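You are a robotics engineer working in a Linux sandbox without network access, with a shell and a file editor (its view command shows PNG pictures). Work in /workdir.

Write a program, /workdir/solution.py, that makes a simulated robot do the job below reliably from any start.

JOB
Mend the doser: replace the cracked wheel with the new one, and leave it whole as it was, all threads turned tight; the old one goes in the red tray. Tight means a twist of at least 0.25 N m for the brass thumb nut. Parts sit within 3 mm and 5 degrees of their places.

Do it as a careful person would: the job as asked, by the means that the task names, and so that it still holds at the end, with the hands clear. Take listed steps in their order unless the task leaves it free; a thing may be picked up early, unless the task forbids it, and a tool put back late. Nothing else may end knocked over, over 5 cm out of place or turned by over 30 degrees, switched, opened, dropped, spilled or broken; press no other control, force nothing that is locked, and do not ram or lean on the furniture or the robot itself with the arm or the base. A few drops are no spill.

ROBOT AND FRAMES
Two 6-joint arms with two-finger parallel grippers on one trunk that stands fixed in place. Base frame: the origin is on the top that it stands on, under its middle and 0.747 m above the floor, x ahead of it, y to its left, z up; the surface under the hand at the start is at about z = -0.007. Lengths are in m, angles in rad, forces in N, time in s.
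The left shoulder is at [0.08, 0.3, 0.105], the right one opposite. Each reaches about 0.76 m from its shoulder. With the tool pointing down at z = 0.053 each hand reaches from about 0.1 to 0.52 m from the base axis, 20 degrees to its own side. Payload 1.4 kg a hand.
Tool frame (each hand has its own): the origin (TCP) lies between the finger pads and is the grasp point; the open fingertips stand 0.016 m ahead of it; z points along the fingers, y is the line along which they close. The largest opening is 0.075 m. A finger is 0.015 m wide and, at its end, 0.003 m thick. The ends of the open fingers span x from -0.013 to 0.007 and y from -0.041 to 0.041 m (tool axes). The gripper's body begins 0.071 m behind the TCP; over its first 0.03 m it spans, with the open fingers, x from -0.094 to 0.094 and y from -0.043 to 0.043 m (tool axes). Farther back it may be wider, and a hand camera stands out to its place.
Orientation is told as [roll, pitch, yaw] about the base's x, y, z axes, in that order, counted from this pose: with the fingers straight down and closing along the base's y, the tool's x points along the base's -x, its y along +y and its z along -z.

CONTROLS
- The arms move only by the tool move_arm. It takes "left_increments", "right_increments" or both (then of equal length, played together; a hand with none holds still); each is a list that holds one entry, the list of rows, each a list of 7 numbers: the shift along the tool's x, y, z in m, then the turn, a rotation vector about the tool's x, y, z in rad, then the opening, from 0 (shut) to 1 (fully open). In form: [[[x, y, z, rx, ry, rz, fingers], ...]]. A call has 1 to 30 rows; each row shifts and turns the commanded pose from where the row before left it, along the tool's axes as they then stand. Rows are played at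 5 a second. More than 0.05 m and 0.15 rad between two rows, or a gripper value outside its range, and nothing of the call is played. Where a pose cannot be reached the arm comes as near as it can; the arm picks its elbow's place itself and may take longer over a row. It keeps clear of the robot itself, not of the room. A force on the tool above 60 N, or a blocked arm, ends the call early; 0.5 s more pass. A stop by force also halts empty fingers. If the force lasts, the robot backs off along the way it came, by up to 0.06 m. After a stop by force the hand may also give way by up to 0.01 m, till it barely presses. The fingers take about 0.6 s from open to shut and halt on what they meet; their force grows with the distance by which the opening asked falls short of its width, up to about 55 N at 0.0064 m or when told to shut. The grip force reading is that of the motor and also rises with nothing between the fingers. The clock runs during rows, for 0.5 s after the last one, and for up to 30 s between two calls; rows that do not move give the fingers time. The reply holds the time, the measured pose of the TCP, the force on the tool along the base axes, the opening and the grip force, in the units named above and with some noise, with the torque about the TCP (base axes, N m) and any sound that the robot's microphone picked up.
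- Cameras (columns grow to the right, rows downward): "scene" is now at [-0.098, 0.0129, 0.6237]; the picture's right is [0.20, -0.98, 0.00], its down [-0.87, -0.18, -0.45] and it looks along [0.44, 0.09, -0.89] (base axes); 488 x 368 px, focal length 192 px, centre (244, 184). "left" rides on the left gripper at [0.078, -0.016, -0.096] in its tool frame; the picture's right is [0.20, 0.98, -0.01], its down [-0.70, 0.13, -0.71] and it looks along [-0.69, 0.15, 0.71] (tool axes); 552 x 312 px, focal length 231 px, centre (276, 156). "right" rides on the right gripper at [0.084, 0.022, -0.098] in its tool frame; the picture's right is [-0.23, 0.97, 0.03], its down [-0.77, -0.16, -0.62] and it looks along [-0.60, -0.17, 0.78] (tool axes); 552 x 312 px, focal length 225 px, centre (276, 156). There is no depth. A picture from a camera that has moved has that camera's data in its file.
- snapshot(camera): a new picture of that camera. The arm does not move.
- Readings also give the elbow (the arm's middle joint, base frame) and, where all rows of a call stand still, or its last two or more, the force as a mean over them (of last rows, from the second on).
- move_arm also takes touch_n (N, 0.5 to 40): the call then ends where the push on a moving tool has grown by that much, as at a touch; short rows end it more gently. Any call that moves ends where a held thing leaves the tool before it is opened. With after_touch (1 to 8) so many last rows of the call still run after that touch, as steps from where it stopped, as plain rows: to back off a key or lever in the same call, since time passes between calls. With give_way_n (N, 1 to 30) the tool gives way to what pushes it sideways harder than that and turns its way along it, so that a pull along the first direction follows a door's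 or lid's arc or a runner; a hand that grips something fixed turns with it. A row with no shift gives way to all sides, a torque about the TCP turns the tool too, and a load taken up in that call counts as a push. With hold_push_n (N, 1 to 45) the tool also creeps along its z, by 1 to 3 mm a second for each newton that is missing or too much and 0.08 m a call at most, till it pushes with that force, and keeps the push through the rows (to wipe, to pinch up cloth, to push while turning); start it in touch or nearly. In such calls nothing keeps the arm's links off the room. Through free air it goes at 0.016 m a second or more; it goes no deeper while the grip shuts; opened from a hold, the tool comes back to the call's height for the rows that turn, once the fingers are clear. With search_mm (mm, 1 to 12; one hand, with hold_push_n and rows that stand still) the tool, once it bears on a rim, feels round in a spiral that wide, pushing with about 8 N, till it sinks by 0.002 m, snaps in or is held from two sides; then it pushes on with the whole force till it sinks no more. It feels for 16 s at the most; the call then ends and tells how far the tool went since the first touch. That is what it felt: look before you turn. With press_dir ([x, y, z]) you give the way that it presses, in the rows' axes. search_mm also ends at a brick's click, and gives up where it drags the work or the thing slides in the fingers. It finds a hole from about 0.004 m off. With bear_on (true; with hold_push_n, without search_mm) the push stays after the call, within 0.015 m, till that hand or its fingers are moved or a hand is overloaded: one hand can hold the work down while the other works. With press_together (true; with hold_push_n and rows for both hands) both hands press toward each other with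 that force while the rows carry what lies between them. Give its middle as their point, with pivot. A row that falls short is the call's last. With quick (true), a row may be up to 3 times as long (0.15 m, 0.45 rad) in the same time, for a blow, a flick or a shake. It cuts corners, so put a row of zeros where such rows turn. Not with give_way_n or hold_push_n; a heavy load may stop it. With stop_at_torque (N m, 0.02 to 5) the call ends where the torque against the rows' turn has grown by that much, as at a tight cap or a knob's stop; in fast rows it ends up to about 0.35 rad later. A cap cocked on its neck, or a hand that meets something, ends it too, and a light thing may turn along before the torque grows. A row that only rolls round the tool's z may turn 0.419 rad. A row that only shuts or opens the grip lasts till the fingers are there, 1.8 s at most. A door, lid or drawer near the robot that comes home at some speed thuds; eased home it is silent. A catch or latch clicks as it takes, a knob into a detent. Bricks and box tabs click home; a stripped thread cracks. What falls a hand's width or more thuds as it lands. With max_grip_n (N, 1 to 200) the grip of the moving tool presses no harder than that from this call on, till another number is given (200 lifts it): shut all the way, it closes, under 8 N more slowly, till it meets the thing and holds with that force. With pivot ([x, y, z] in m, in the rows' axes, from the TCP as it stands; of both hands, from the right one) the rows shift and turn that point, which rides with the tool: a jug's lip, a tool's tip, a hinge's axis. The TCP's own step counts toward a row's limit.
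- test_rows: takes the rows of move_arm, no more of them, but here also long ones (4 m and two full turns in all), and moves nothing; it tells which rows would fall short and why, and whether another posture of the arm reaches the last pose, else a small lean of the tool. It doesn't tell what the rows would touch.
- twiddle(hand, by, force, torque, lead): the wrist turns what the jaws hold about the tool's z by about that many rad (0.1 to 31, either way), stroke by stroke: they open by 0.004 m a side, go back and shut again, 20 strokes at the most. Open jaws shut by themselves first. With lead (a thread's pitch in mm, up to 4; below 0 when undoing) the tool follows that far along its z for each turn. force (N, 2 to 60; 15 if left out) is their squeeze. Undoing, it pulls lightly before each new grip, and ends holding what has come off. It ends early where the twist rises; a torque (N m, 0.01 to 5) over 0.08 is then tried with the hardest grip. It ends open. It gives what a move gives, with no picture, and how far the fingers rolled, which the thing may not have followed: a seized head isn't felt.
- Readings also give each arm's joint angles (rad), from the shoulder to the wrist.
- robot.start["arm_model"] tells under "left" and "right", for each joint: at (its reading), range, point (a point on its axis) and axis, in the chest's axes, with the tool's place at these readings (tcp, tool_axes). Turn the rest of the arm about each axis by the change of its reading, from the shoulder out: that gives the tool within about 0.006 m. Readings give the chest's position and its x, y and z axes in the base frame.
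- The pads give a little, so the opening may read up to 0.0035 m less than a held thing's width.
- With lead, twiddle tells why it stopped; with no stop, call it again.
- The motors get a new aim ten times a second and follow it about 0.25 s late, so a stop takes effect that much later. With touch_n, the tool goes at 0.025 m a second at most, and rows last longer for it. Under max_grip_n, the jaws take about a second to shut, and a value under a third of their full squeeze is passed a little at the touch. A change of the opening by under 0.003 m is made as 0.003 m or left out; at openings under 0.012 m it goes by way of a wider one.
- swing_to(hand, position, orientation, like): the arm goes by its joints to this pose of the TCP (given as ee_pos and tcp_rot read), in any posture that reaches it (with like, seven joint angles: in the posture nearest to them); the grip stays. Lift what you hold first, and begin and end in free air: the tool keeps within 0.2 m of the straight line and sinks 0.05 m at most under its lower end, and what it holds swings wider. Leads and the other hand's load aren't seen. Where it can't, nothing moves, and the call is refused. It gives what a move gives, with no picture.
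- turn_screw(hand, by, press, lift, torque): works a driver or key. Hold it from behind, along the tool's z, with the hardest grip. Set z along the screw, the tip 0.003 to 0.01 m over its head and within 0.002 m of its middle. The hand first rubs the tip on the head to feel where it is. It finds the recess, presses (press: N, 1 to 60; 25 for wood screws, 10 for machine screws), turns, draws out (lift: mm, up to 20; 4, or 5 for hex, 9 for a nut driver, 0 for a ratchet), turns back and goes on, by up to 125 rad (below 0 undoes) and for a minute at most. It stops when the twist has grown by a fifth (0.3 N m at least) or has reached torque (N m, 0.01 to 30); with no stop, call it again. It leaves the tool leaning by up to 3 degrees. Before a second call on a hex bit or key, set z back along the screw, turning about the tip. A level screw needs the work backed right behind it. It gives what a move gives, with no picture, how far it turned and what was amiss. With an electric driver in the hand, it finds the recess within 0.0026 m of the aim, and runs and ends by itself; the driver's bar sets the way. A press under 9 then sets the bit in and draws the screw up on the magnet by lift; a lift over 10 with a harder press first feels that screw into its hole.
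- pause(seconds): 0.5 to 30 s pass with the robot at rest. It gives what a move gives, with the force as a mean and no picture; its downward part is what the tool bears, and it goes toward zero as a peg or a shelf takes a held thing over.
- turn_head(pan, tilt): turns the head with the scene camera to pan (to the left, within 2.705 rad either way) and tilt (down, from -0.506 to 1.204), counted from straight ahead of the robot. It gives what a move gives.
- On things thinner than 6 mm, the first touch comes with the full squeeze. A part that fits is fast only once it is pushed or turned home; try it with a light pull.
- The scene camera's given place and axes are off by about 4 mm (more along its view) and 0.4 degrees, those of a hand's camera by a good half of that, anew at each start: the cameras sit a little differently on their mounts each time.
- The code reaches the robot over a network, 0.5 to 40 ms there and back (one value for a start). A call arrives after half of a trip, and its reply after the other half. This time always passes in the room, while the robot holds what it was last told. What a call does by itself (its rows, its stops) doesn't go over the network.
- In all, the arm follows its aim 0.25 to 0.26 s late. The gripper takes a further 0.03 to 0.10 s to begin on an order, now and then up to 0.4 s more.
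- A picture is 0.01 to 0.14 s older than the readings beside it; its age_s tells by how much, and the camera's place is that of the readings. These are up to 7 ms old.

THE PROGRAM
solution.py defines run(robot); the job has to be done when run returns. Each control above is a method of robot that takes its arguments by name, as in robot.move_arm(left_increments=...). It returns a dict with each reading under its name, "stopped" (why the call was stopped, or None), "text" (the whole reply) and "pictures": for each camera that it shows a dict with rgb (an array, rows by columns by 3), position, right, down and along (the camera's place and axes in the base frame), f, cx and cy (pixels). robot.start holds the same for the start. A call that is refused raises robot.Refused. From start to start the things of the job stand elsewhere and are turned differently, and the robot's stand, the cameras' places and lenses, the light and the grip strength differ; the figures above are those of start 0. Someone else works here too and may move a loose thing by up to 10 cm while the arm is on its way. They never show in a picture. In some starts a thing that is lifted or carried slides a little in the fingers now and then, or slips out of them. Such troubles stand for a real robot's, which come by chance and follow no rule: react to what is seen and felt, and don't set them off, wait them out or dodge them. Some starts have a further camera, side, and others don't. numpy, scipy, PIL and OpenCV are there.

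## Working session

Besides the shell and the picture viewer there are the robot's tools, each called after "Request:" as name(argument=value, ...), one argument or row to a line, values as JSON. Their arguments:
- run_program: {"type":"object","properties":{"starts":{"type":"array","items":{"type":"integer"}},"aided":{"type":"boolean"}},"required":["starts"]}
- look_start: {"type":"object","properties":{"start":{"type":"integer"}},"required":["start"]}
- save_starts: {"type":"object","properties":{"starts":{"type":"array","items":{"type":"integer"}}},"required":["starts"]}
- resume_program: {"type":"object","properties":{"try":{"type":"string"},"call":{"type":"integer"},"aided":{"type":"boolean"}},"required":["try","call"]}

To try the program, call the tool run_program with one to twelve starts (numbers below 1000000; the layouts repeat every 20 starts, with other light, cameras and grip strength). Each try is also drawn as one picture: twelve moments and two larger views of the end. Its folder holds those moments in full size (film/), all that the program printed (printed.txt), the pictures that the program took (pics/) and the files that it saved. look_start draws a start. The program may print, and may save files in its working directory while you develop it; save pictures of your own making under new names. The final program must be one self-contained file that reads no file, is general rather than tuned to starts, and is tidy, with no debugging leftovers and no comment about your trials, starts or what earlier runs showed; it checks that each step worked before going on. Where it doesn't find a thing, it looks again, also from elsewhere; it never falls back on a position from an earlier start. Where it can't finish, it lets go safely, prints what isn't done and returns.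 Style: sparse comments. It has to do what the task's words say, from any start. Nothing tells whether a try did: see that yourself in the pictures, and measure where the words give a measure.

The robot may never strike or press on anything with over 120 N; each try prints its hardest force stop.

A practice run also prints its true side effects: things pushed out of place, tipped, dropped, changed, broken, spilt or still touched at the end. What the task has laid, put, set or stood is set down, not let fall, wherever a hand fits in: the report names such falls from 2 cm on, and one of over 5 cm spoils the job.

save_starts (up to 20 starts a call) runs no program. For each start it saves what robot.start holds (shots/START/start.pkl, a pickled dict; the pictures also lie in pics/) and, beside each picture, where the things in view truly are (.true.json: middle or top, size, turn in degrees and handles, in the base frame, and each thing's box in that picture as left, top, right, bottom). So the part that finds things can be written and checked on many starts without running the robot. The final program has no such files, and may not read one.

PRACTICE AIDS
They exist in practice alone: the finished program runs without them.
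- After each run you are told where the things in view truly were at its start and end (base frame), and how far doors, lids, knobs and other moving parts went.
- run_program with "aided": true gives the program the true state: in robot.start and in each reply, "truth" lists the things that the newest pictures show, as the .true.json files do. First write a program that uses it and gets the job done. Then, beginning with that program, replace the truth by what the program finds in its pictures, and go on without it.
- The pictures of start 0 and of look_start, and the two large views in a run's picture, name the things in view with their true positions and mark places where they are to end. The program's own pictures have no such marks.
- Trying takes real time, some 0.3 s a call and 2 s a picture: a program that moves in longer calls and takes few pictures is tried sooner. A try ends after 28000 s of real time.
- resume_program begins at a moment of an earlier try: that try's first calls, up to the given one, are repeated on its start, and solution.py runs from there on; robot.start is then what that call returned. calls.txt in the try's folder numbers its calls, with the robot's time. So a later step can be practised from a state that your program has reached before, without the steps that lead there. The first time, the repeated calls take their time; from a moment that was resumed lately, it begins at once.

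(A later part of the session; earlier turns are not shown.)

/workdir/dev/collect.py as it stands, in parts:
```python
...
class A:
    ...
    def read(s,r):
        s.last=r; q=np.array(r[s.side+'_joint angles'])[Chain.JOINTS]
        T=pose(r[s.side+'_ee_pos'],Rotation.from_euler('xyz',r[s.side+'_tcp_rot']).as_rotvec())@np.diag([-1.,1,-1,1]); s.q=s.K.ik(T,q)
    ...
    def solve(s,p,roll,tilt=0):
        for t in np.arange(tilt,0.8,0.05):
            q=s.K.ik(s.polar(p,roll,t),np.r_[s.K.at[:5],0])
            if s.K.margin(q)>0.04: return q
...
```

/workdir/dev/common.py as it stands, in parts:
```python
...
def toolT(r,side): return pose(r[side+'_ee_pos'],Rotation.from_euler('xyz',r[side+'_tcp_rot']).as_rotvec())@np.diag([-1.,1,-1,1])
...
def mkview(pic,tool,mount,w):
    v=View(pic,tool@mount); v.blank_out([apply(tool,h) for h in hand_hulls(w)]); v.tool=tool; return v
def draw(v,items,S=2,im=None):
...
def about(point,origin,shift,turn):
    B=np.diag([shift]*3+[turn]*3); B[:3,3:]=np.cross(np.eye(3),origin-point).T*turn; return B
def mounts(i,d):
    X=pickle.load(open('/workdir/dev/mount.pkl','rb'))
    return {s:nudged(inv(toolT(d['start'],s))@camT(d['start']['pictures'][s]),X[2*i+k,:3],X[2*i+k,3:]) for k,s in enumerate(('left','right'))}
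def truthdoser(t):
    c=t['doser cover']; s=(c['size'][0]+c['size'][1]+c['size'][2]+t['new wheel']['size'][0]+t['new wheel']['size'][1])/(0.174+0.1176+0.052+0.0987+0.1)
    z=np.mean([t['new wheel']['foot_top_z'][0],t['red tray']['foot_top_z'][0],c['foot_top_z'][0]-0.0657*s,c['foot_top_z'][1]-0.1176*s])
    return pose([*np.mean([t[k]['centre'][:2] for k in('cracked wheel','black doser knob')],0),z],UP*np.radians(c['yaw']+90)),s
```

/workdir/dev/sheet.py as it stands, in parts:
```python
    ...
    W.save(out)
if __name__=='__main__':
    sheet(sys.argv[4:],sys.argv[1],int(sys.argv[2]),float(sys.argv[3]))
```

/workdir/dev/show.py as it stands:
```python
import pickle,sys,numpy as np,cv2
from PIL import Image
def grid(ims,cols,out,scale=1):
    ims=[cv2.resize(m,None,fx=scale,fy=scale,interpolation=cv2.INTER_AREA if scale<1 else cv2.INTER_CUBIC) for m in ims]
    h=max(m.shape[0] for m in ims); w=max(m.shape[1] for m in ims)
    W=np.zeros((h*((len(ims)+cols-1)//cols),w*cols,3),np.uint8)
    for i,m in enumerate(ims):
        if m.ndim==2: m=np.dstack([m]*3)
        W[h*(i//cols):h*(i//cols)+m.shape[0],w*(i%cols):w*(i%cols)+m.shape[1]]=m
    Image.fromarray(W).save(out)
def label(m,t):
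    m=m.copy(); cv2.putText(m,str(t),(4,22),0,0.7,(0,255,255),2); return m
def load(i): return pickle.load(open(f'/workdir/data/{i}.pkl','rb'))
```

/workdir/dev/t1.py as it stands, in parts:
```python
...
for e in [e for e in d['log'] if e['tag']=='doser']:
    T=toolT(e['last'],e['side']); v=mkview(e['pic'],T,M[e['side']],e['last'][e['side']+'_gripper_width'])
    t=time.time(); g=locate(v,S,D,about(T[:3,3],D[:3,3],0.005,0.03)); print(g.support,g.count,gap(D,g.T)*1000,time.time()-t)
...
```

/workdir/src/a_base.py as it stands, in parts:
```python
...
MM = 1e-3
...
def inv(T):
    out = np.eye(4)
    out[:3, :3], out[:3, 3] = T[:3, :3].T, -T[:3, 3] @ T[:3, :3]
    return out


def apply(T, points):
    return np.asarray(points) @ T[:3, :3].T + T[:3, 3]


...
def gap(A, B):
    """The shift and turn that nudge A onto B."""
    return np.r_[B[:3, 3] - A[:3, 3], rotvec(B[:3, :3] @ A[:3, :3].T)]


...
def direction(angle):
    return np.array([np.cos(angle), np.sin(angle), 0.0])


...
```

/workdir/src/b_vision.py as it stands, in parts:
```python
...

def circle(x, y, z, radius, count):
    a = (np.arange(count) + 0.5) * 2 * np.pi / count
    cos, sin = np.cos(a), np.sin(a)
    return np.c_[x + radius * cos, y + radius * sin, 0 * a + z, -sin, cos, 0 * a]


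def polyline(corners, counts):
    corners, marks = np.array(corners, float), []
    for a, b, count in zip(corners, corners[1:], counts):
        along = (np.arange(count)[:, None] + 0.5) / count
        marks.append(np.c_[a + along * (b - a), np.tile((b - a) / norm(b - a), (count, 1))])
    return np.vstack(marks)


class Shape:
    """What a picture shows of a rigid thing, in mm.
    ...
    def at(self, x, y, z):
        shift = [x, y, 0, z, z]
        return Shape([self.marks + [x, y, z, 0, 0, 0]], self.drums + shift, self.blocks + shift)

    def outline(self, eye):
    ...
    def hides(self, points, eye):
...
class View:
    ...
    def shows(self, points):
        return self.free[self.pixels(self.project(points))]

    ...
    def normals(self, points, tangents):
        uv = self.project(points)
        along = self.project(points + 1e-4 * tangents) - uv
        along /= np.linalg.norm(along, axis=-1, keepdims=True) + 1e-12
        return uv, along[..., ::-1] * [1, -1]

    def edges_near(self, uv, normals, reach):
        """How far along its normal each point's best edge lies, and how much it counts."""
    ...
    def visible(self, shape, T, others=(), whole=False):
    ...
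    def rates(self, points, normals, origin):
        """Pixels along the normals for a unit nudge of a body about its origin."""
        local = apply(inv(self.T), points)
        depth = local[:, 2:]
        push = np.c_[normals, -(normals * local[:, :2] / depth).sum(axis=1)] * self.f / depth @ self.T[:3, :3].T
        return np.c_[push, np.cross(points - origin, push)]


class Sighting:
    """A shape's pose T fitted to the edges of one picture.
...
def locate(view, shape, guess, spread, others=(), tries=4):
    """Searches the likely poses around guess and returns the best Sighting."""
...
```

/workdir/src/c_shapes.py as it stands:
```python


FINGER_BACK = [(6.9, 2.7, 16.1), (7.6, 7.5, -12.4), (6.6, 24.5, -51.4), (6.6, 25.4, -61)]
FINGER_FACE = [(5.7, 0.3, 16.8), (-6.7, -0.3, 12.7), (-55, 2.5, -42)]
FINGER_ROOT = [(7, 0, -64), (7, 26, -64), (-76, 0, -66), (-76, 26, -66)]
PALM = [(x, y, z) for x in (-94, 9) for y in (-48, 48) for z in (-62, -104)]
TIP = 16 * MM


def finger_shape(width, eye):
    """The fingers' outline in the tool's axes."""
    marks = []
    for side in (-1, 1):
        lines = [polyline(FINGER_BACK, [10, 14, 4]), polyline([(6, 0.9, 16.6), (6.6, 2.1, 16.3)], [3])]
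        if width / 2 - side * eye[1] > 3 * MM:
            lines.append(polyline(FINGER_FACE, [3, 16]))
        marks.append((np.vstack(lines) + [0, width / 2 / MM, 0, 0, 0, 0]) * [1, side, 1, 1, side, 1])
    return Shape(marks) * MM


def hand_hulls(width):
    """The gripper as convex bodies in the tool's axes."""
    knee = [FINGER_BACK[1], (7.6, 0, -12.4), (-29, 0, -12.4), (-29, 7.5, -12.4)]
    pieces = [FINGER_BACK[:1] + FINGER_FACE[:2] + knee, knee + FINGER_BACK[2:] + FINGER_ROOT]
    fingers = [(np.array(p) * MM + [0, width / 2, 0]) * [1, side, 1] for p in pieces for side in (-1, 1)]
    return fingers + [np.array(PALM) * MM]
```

View /workdir/pics/a.png

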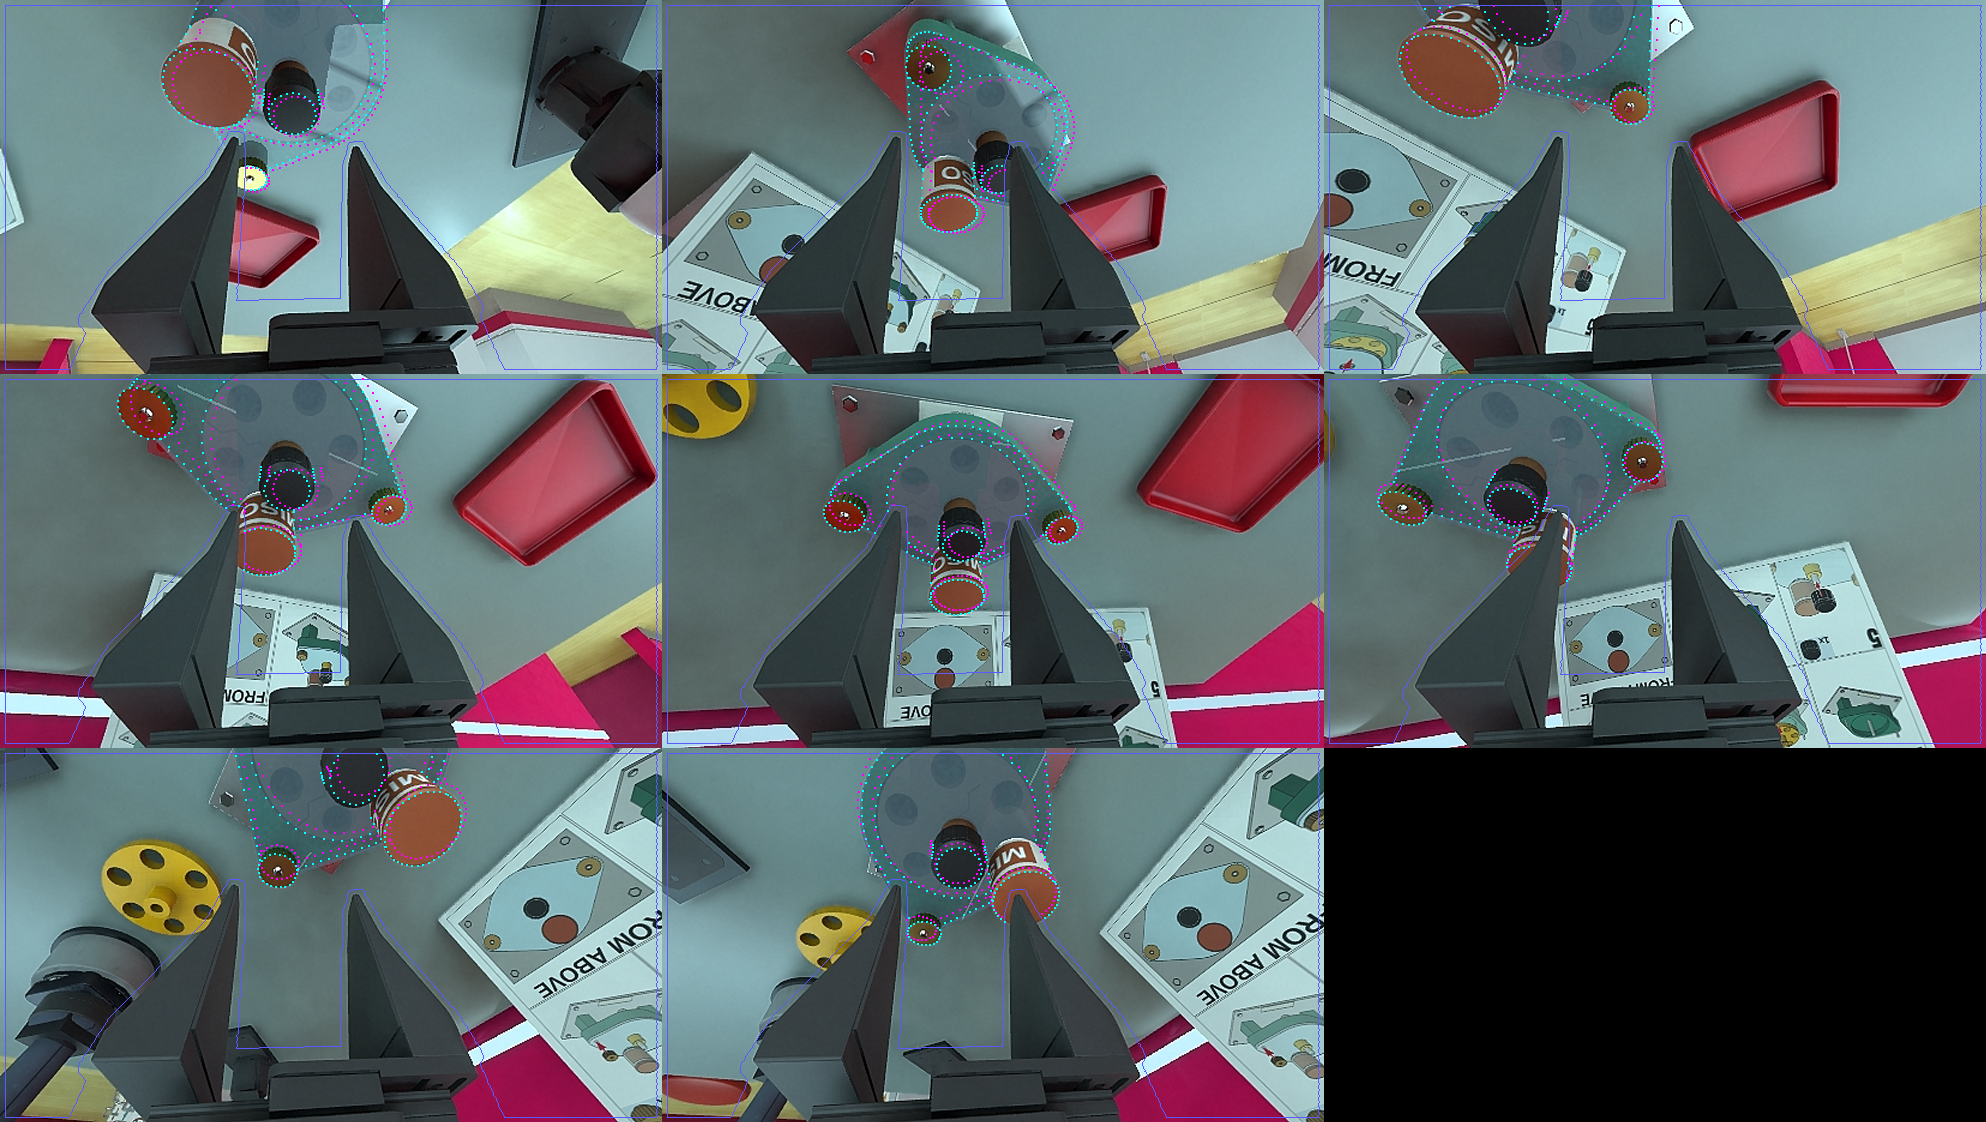

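View /workdir/pics/b.png

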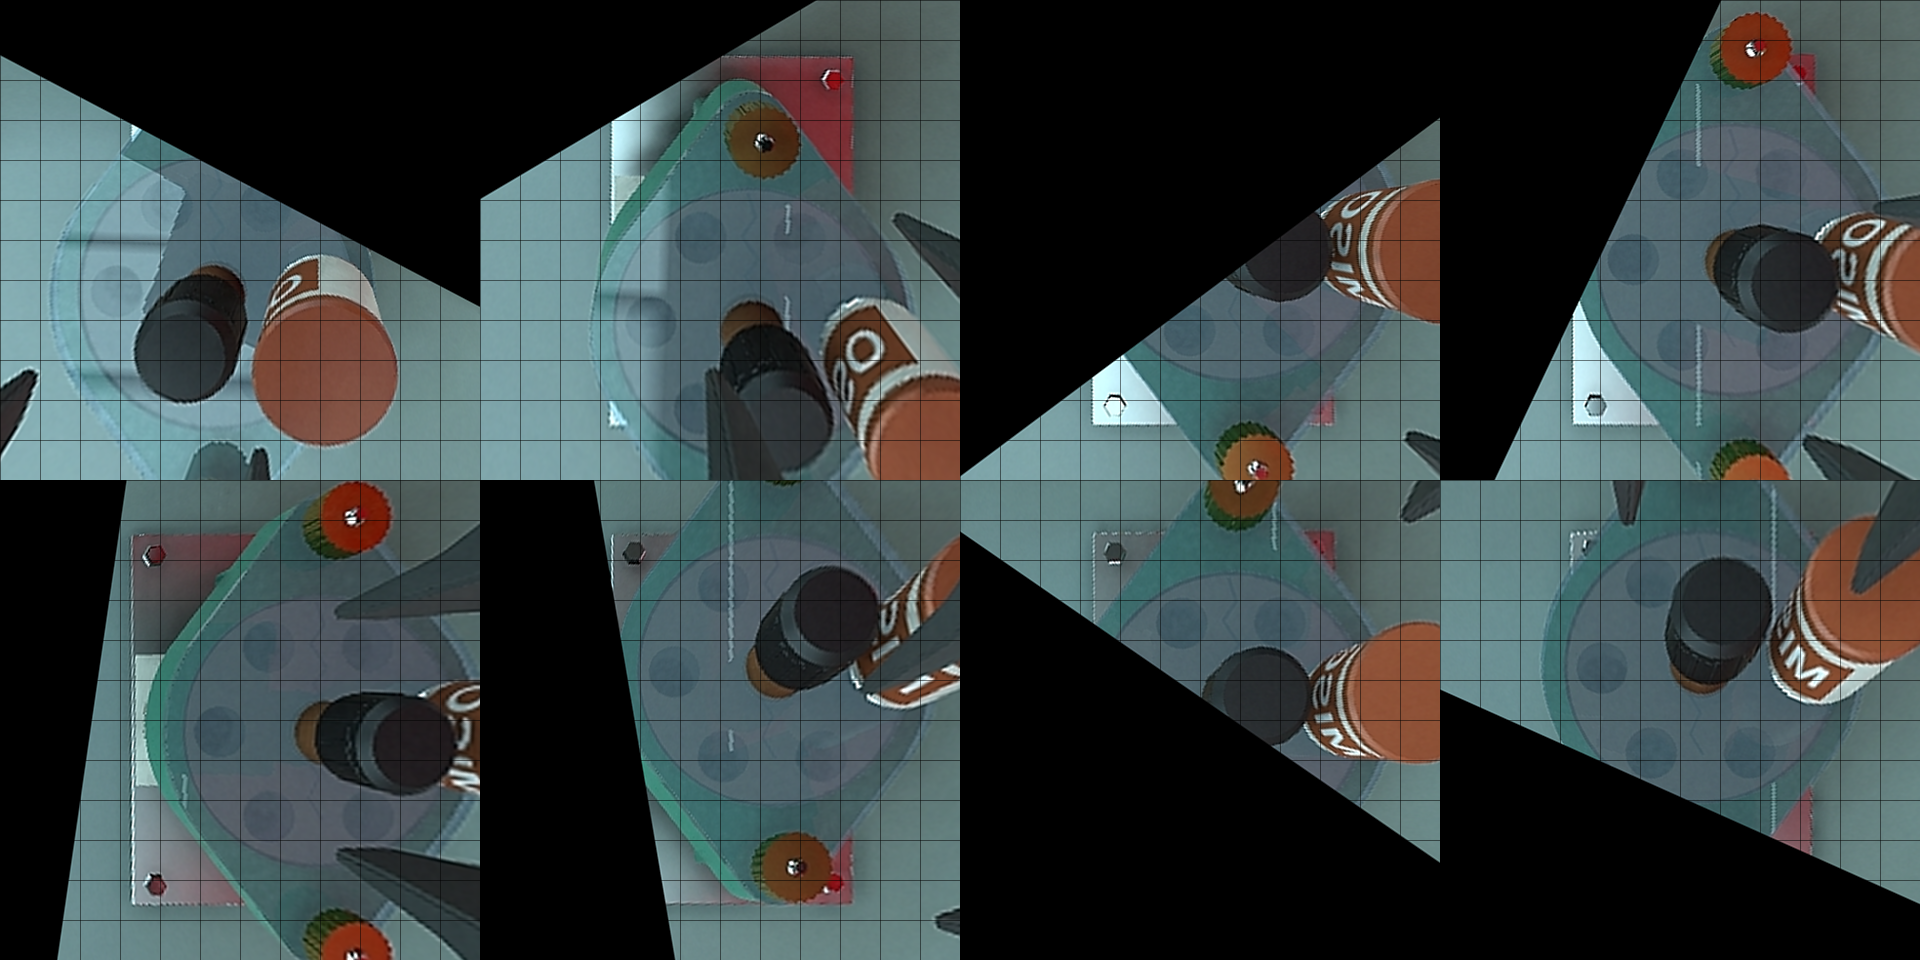

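```bash
cd /workdir/dev && python3 -c "
from show import *
L=pickle.load(open('../runs/009_start11/snaps.pkl','rb'))[0]
def c(i,x,y,w=160,h=120,g=0.8): return (255*(L[i]['pic']['rgb'][y:y+h,x:x+w]/255)**g).astype(np.uint8)
ims=[c(24,210,100),c(24,360,40),c(25,210,90),c(33,210,70),c(30,210,30),c(3,30,50,g=.5),c(3,210,90),c(4,200,70),c(0,0,80),c(15,100,60),c(15,190,30),c(13,110,40),c(12,160,20),c(12,210,80),c(10,210,110),c(2,210,70)]
grid(ims,4,'../pics/a.png',3)
"
```

```text
(no output)
```

View /workdir/pics/a.png

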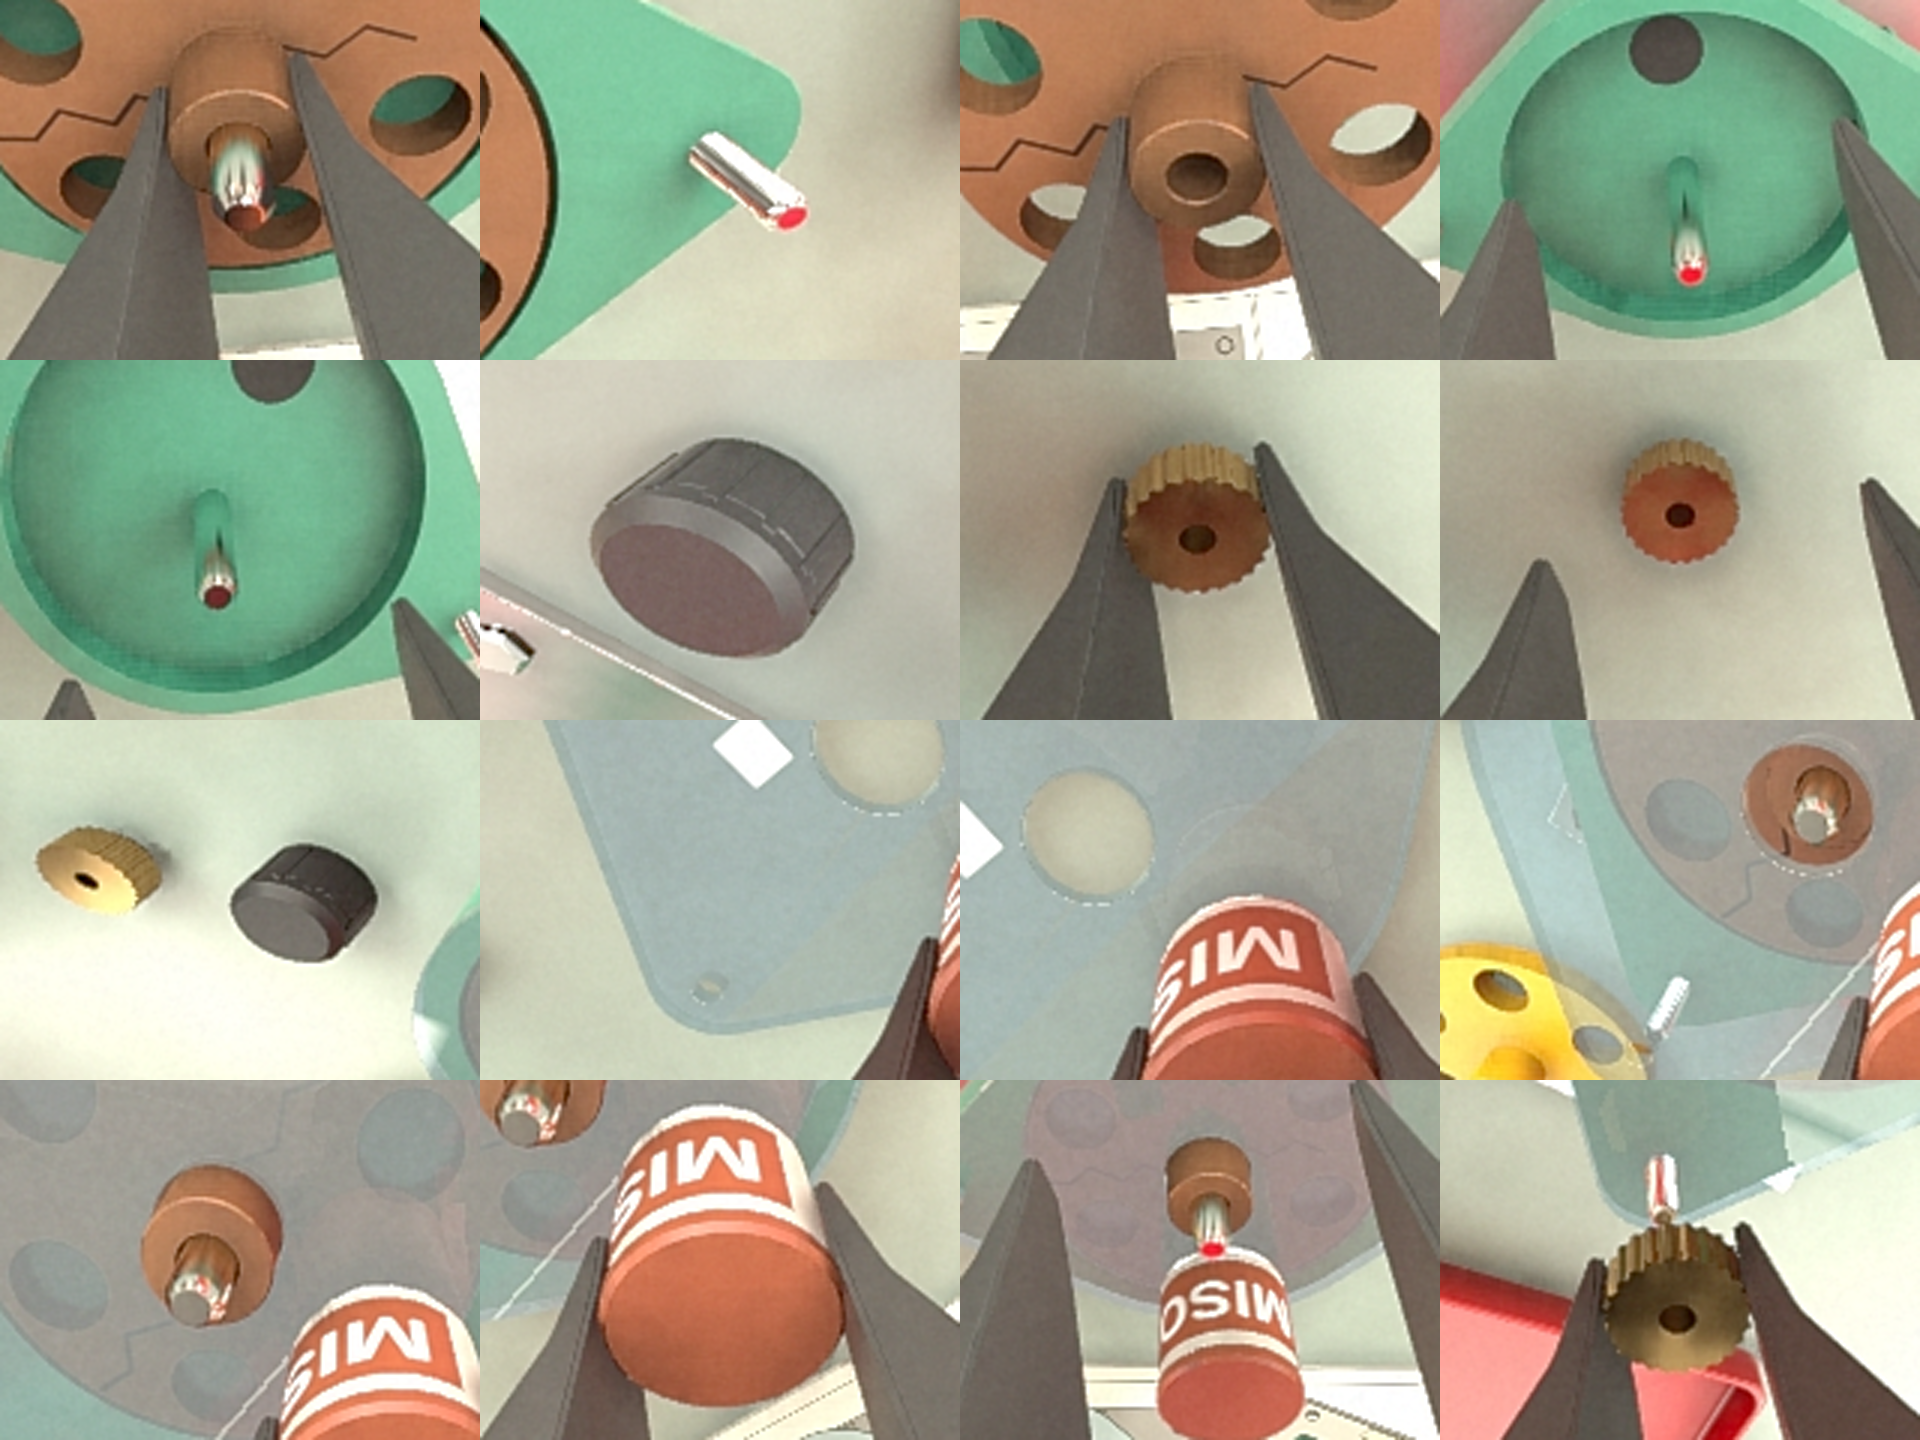

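```bash
cd /workdir && cat >> src/c_shapes.py <<'E'


def diamond(z, middle, end, reach):
    """The outline round a middle circle and two end circles at y = +-reach."""
    a = np.arcsin((middle - end) / reach)
    flank = polyline([middle * direction(a) + [0, 0, z], end * direction(a) + [0, reach, z]], [11])
    half = np.vstack([circle(0, 0, z, middle, 16, (-a, a)), circle(0, reach, z, end, 7, (a, np.pi - a)),
                      flank, flank * [-1, 1, 1, -1, 1, 1]])
    return np.vstack([half, half * [-1, -1, 1, -1, -1, 1]])
E
python3 - <<'E'
p='/workdir/src/b_vision.py'; s=open(p).read()
s=s.replace('''def circle(x, y, z, radius, count):
    a = (np.arange(count) + 0.5) * 2 * np.pi / count''','''def circle(x, y, z, radius, count, arc=(0, 2 * np.pi)):
    a = arc[0] + (np.arange(count) + 0.5) * (arc[1] - arc[0]) / count''')
open(p,'w').write(s)
E
cd dev && cat > bundle.py <<'E'
from common import *
from types import SimpleNamespace as NS
G=dict(px0=-54,px1=67,py=93,pz=2.5,R=58.8,r=13,zb=50,zt=65.7,rr=51.3,zf=53.7,dx=-37,dr=9.5,wr=50,wz=64.6,hr=11,hz=85,ho=37,hor=9.45,br=4.8,
 cz=70.4,cR=58.8,cr=13,ch=12.5,hx=39.4,lr=18,lz=117.6,l2r=18.6,l2z=113,tr=18.5,tz=88,nr=11.7,nz=85.2,nb=76,nrs=12,kr=12,kz=109,k2r=14.5,k2z=105,kb=86,krs=14.8,sr=3,sz=86.5,st=1.9,pr=4,pzt=100,pt=2.6,wrr=50.6)
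def parts(g):
    p=NS(**dict(zip(G,g))); Y=74
    H=Shape([polyline([(p.px0,-p.py,p.pz),(p.px0,p.py,p.pz),(p.px1,p.py,p.pz),(p.px1,-p.py,p.pz),(p.px0,-p.py,p.pz)],[28,18,28,18]),diamond(p.zb,p.R,p.r,Y),diamond(p.zt,p.R,p.r,Y)],[],
       [(0,Y*k,p.R+(p.r-p.R)*abs(k),p.zb,p.zf) for k in np.linspace(-1,1,9)]+[(0,k*62,10,3,50) for k in(-1,1)])
    rim=Shape([circle(0,0,p.zt,p.rr,60)]); rim2=Shape([circle(0,0,65.2,p.wrr,60)])
    floor=Shape([circle(p.dx,0,p.zf,p.dr,16)])
    stud=Shape([circle(0,0,p.sz,p.st,6)],[(0,0,p.sr,71,84.5)]); studs=stud.at(0,Y,0)+stud.at(0,-Y,0)
    spindle=Shape([circle(0,0,p.pzt,p.pt,8)],[(0,0,p.pr,90,97)],[(0,0,p.pr,53,90)])
    wheel=Shape([circle(0,0,p.wz,p.wr,60),circle(0,0,p.hz,p.hr,24)]+[circle(*(p.ho*direction(k*np.pi/3))[:2],p.wz,p.hor,16) for k in range(6)],[(0,0,p.hr,p.wz,p.hz)],[(0,0,p.wr,54,p.wz)])
    cover=Shape([diamond(p.cz,p.cR,p.cr,Y),circle(0,0,p.cz,p.ch,20),circle(p.hx,0,p.lz,p.lr,40),circle(p.hx,0,p.l2z,p.l2r,30),circle(p.hx,0,p.tz,p.tr,30)],[(p.hx,0,p.tr,p.tz,p.l2z)],[(p.hx,0,p.lr,p.l2z,p.lz)])
    nut=Shape([circle(0,0,p.nz,p.nr,28),circle(0,0,p.nb,p.nrs,20)],[(0,0,p.nrs,p.nb,p.nz)]); nuts=nut.at(0,Y,0)+nut.at(0,-Y,0)
    knob=Shape([circle(0,0,p.kz,p.kr,28),circle(0,0,p.k2z,p.k2r,28),circle(0,0,p.kb,p.k2r,24)],[(0,0,p.krs,p.kb+1,p.k2z-1)],[(0,0,p.kr,p.k2z,p.kz),(0,0,13.2,p.k2z,p.k2z+2)])
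    return dict(whole=H+rim2+cover+nuts+knob,cover=H+rim2+cover+studs+spindle+Shape([circle(0,0,p.hz,p.hr,24)],[(0,0,p.hr,71,p.hz)]),wheel=H+studs+spindle+wheel,bare=H+rim+floor+studs+spindle)
if __name__=='__main__':
    g=np.array(list(G.values()),float); g0=g.copy(); S=parts(g); items=[]
    for i in range(20):
        d=load(i); M=mounts(i,d); D,s=truthdoser(d['things']); E=[(e,'whole') for e in d['log'] if e['tag']=='doser']
        if i==11:
            L=pickle.load(open('../runs/009_start11/snaps.pkl','rb'))[0]
            E+=[(dict(L[k],side='right'),st) for st,ks in [('cover',[6,7,8,9,10,11,12]),('wheel',[18,19,20,21,22,23,24]),('bare',[29,30,31,32,33])] for k in ks]
        for e,st in E:
            T=toolT(e['last'],e['side']); v=mkview(e['pic'],T,M[e['side']],e['last'][e['side']+'_gripper_width']); B=about(T[:3,3],D[:3,3],0.005,0.03)
            f=locate(v,S[st]*(s*MM),D,B); v.maps=None; items.append(NS(i=i,v=v,st=st,s=s,D=D,B=B,T=f.T,e=e))
            if f.support<0.4: print('low',i,st,f.support)
    for it in range(10):
        S=parts(g); dS=[parts(g+1e-3*e) for e in np.eye(len(g))]; H=np.eye(len(g))/4; H[list(G).index('zt')]*=1e8; b=H@(g0-g); R=[]; sup=[]
        for m in items:
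            v=m.v; sh=S[m.st]*(m.s*MM); reach=3 if it<4 else 2
            f=Sighting(v,sh,m.D,m.B,x=np.linalg.solve(m.B,gap(m.D,m.T)),reaches=(reach,reach)); m.T=f.T; sup.append(f.support)
            eye=apply(inv(m.T),v.T[:3,3]); P0,Tn=sh.outline(eye); P=apply(m.T,P0); ok=~sh.hides(P0,eye)&v.shows(P); P=P[ok]
            uv,n=v.normals(P,Tn[ok]@m.T[:3,:3].T); off,w=v.edges_near(uv,n,reach); w=w/(1+(off/(reach/4))**2)/0.5**2; R+=list(off[w>0])
            A=v.rates(P,n,m.T[:3,3]); pl=A[:,:3]@m.T[:3,:3]
            if it==0: m.dP=np.array([((x[m.st]*(m.s*MM)).outline(eye)[0]-P0)/1e-3 for x in dS],np.float32)
            Jg=(m.dP[:,ok]*pl).sum(2).T; A=A@m.B; x=np.linalg.solve(m.B,gap(m.D,m.T))
            Haa=A.T*w@A+np.eye(6); Hga=Jg.T*w@A; K=Hga@np.linalg.inv(Haa)
            H+=Jg.T*w@Jg-K@Hga.T; b+=Jg.T*w@off-K@(A.T*w@off-x)
        g=g+np.linalg.solve(H,b); print(it,np.median(np.abs(R)),np.mean(sup),np.min(sup))
    print(', '.join('%s=%.2f'%(k,x) for k,x in zip(G,g))); pickle.dump(g,open('geom.pkl','wb'))
    ks=[k for k,m in enumerate(items) if m.st!='whole']
    grid([draw(m.v,[(m.v.visible(S[m.st]*(m.s*MM),m.T)[0],(0,255,255))],2.5)[:500,320:1120] for m in [items[k] for k in (59,60,ks[1],ks[4],ks[8],ks[12],ks[15],ks[18])]],2,'../pics/a.png')
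E
time python3 bundle.py
```

```text
low 3 whole 0.26870214978240825
low 3 whole 0.10074826309603646
low 3 whole 0.17703445744309726
low 9 whole 0.37114189097455413
low 9 whole 0.1936876823815663
low 9 whole 0.24250549190806023
low 13 whole 0.1287083973242163
low 13 whole 0.27582409386728757
0 0.47683954890817404 0.5466892782904239 0.09030675035661888
1 0.31358400732278824 0.6403218580498498 0.0850232099055931
2 0.2817441076040268 0.659708664076286 0.08406934769087457
3 0.2817704826593399 0.6600456674711912 0.08466473936582566
4 0.2647542655467987 0.6783248809735054 0.08808506248292672
5 0.24812369793653488 0.6870327080403978 0.08649285527982294
6 0.2364080399274826 0.693108895483042 0.08218006003606827
7 0.23065750300884247 0.6965392316439688 0.07910215225133799
8 0.22683119028806686 0.6981257189726524 0.08248058254633898
9 0.22363018989562988 0.698811410019195 0.0821558230330106
px0=-55.23, px1=64.88, py=92.28, pz=4.32, R=58.99, r=13.74, zb=42.69, zt=65.70, rr=51.07, zf=53.94, dx=-36.99, dr=9.57, wr=50.01, wz=64.91, hr=11.17, hz=84.53, ho=37.04, hor=9.50, br=4.80, cz=70.20, cR=58.91, cr=13.68, ch=11.80, hx=39.78, lr=18.38, lz=117.63, l2r=19.45, l2z=113.53, tr=18.79, tz=90.47, nr=11.73, nz=84.80, nb=75.63, nrs=11.84, kr=12.26, kz=109.76, k2r=14.75, k2z=105.96, kb=86.69, krs=15.16, sr=2.98, sz=88.05, st=1.57, pr=3.34, pzt=101.24, pt=2.79, wrr=51.22
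real	0m53.849s
user	1m2.958s
sys	0m1.353s
```

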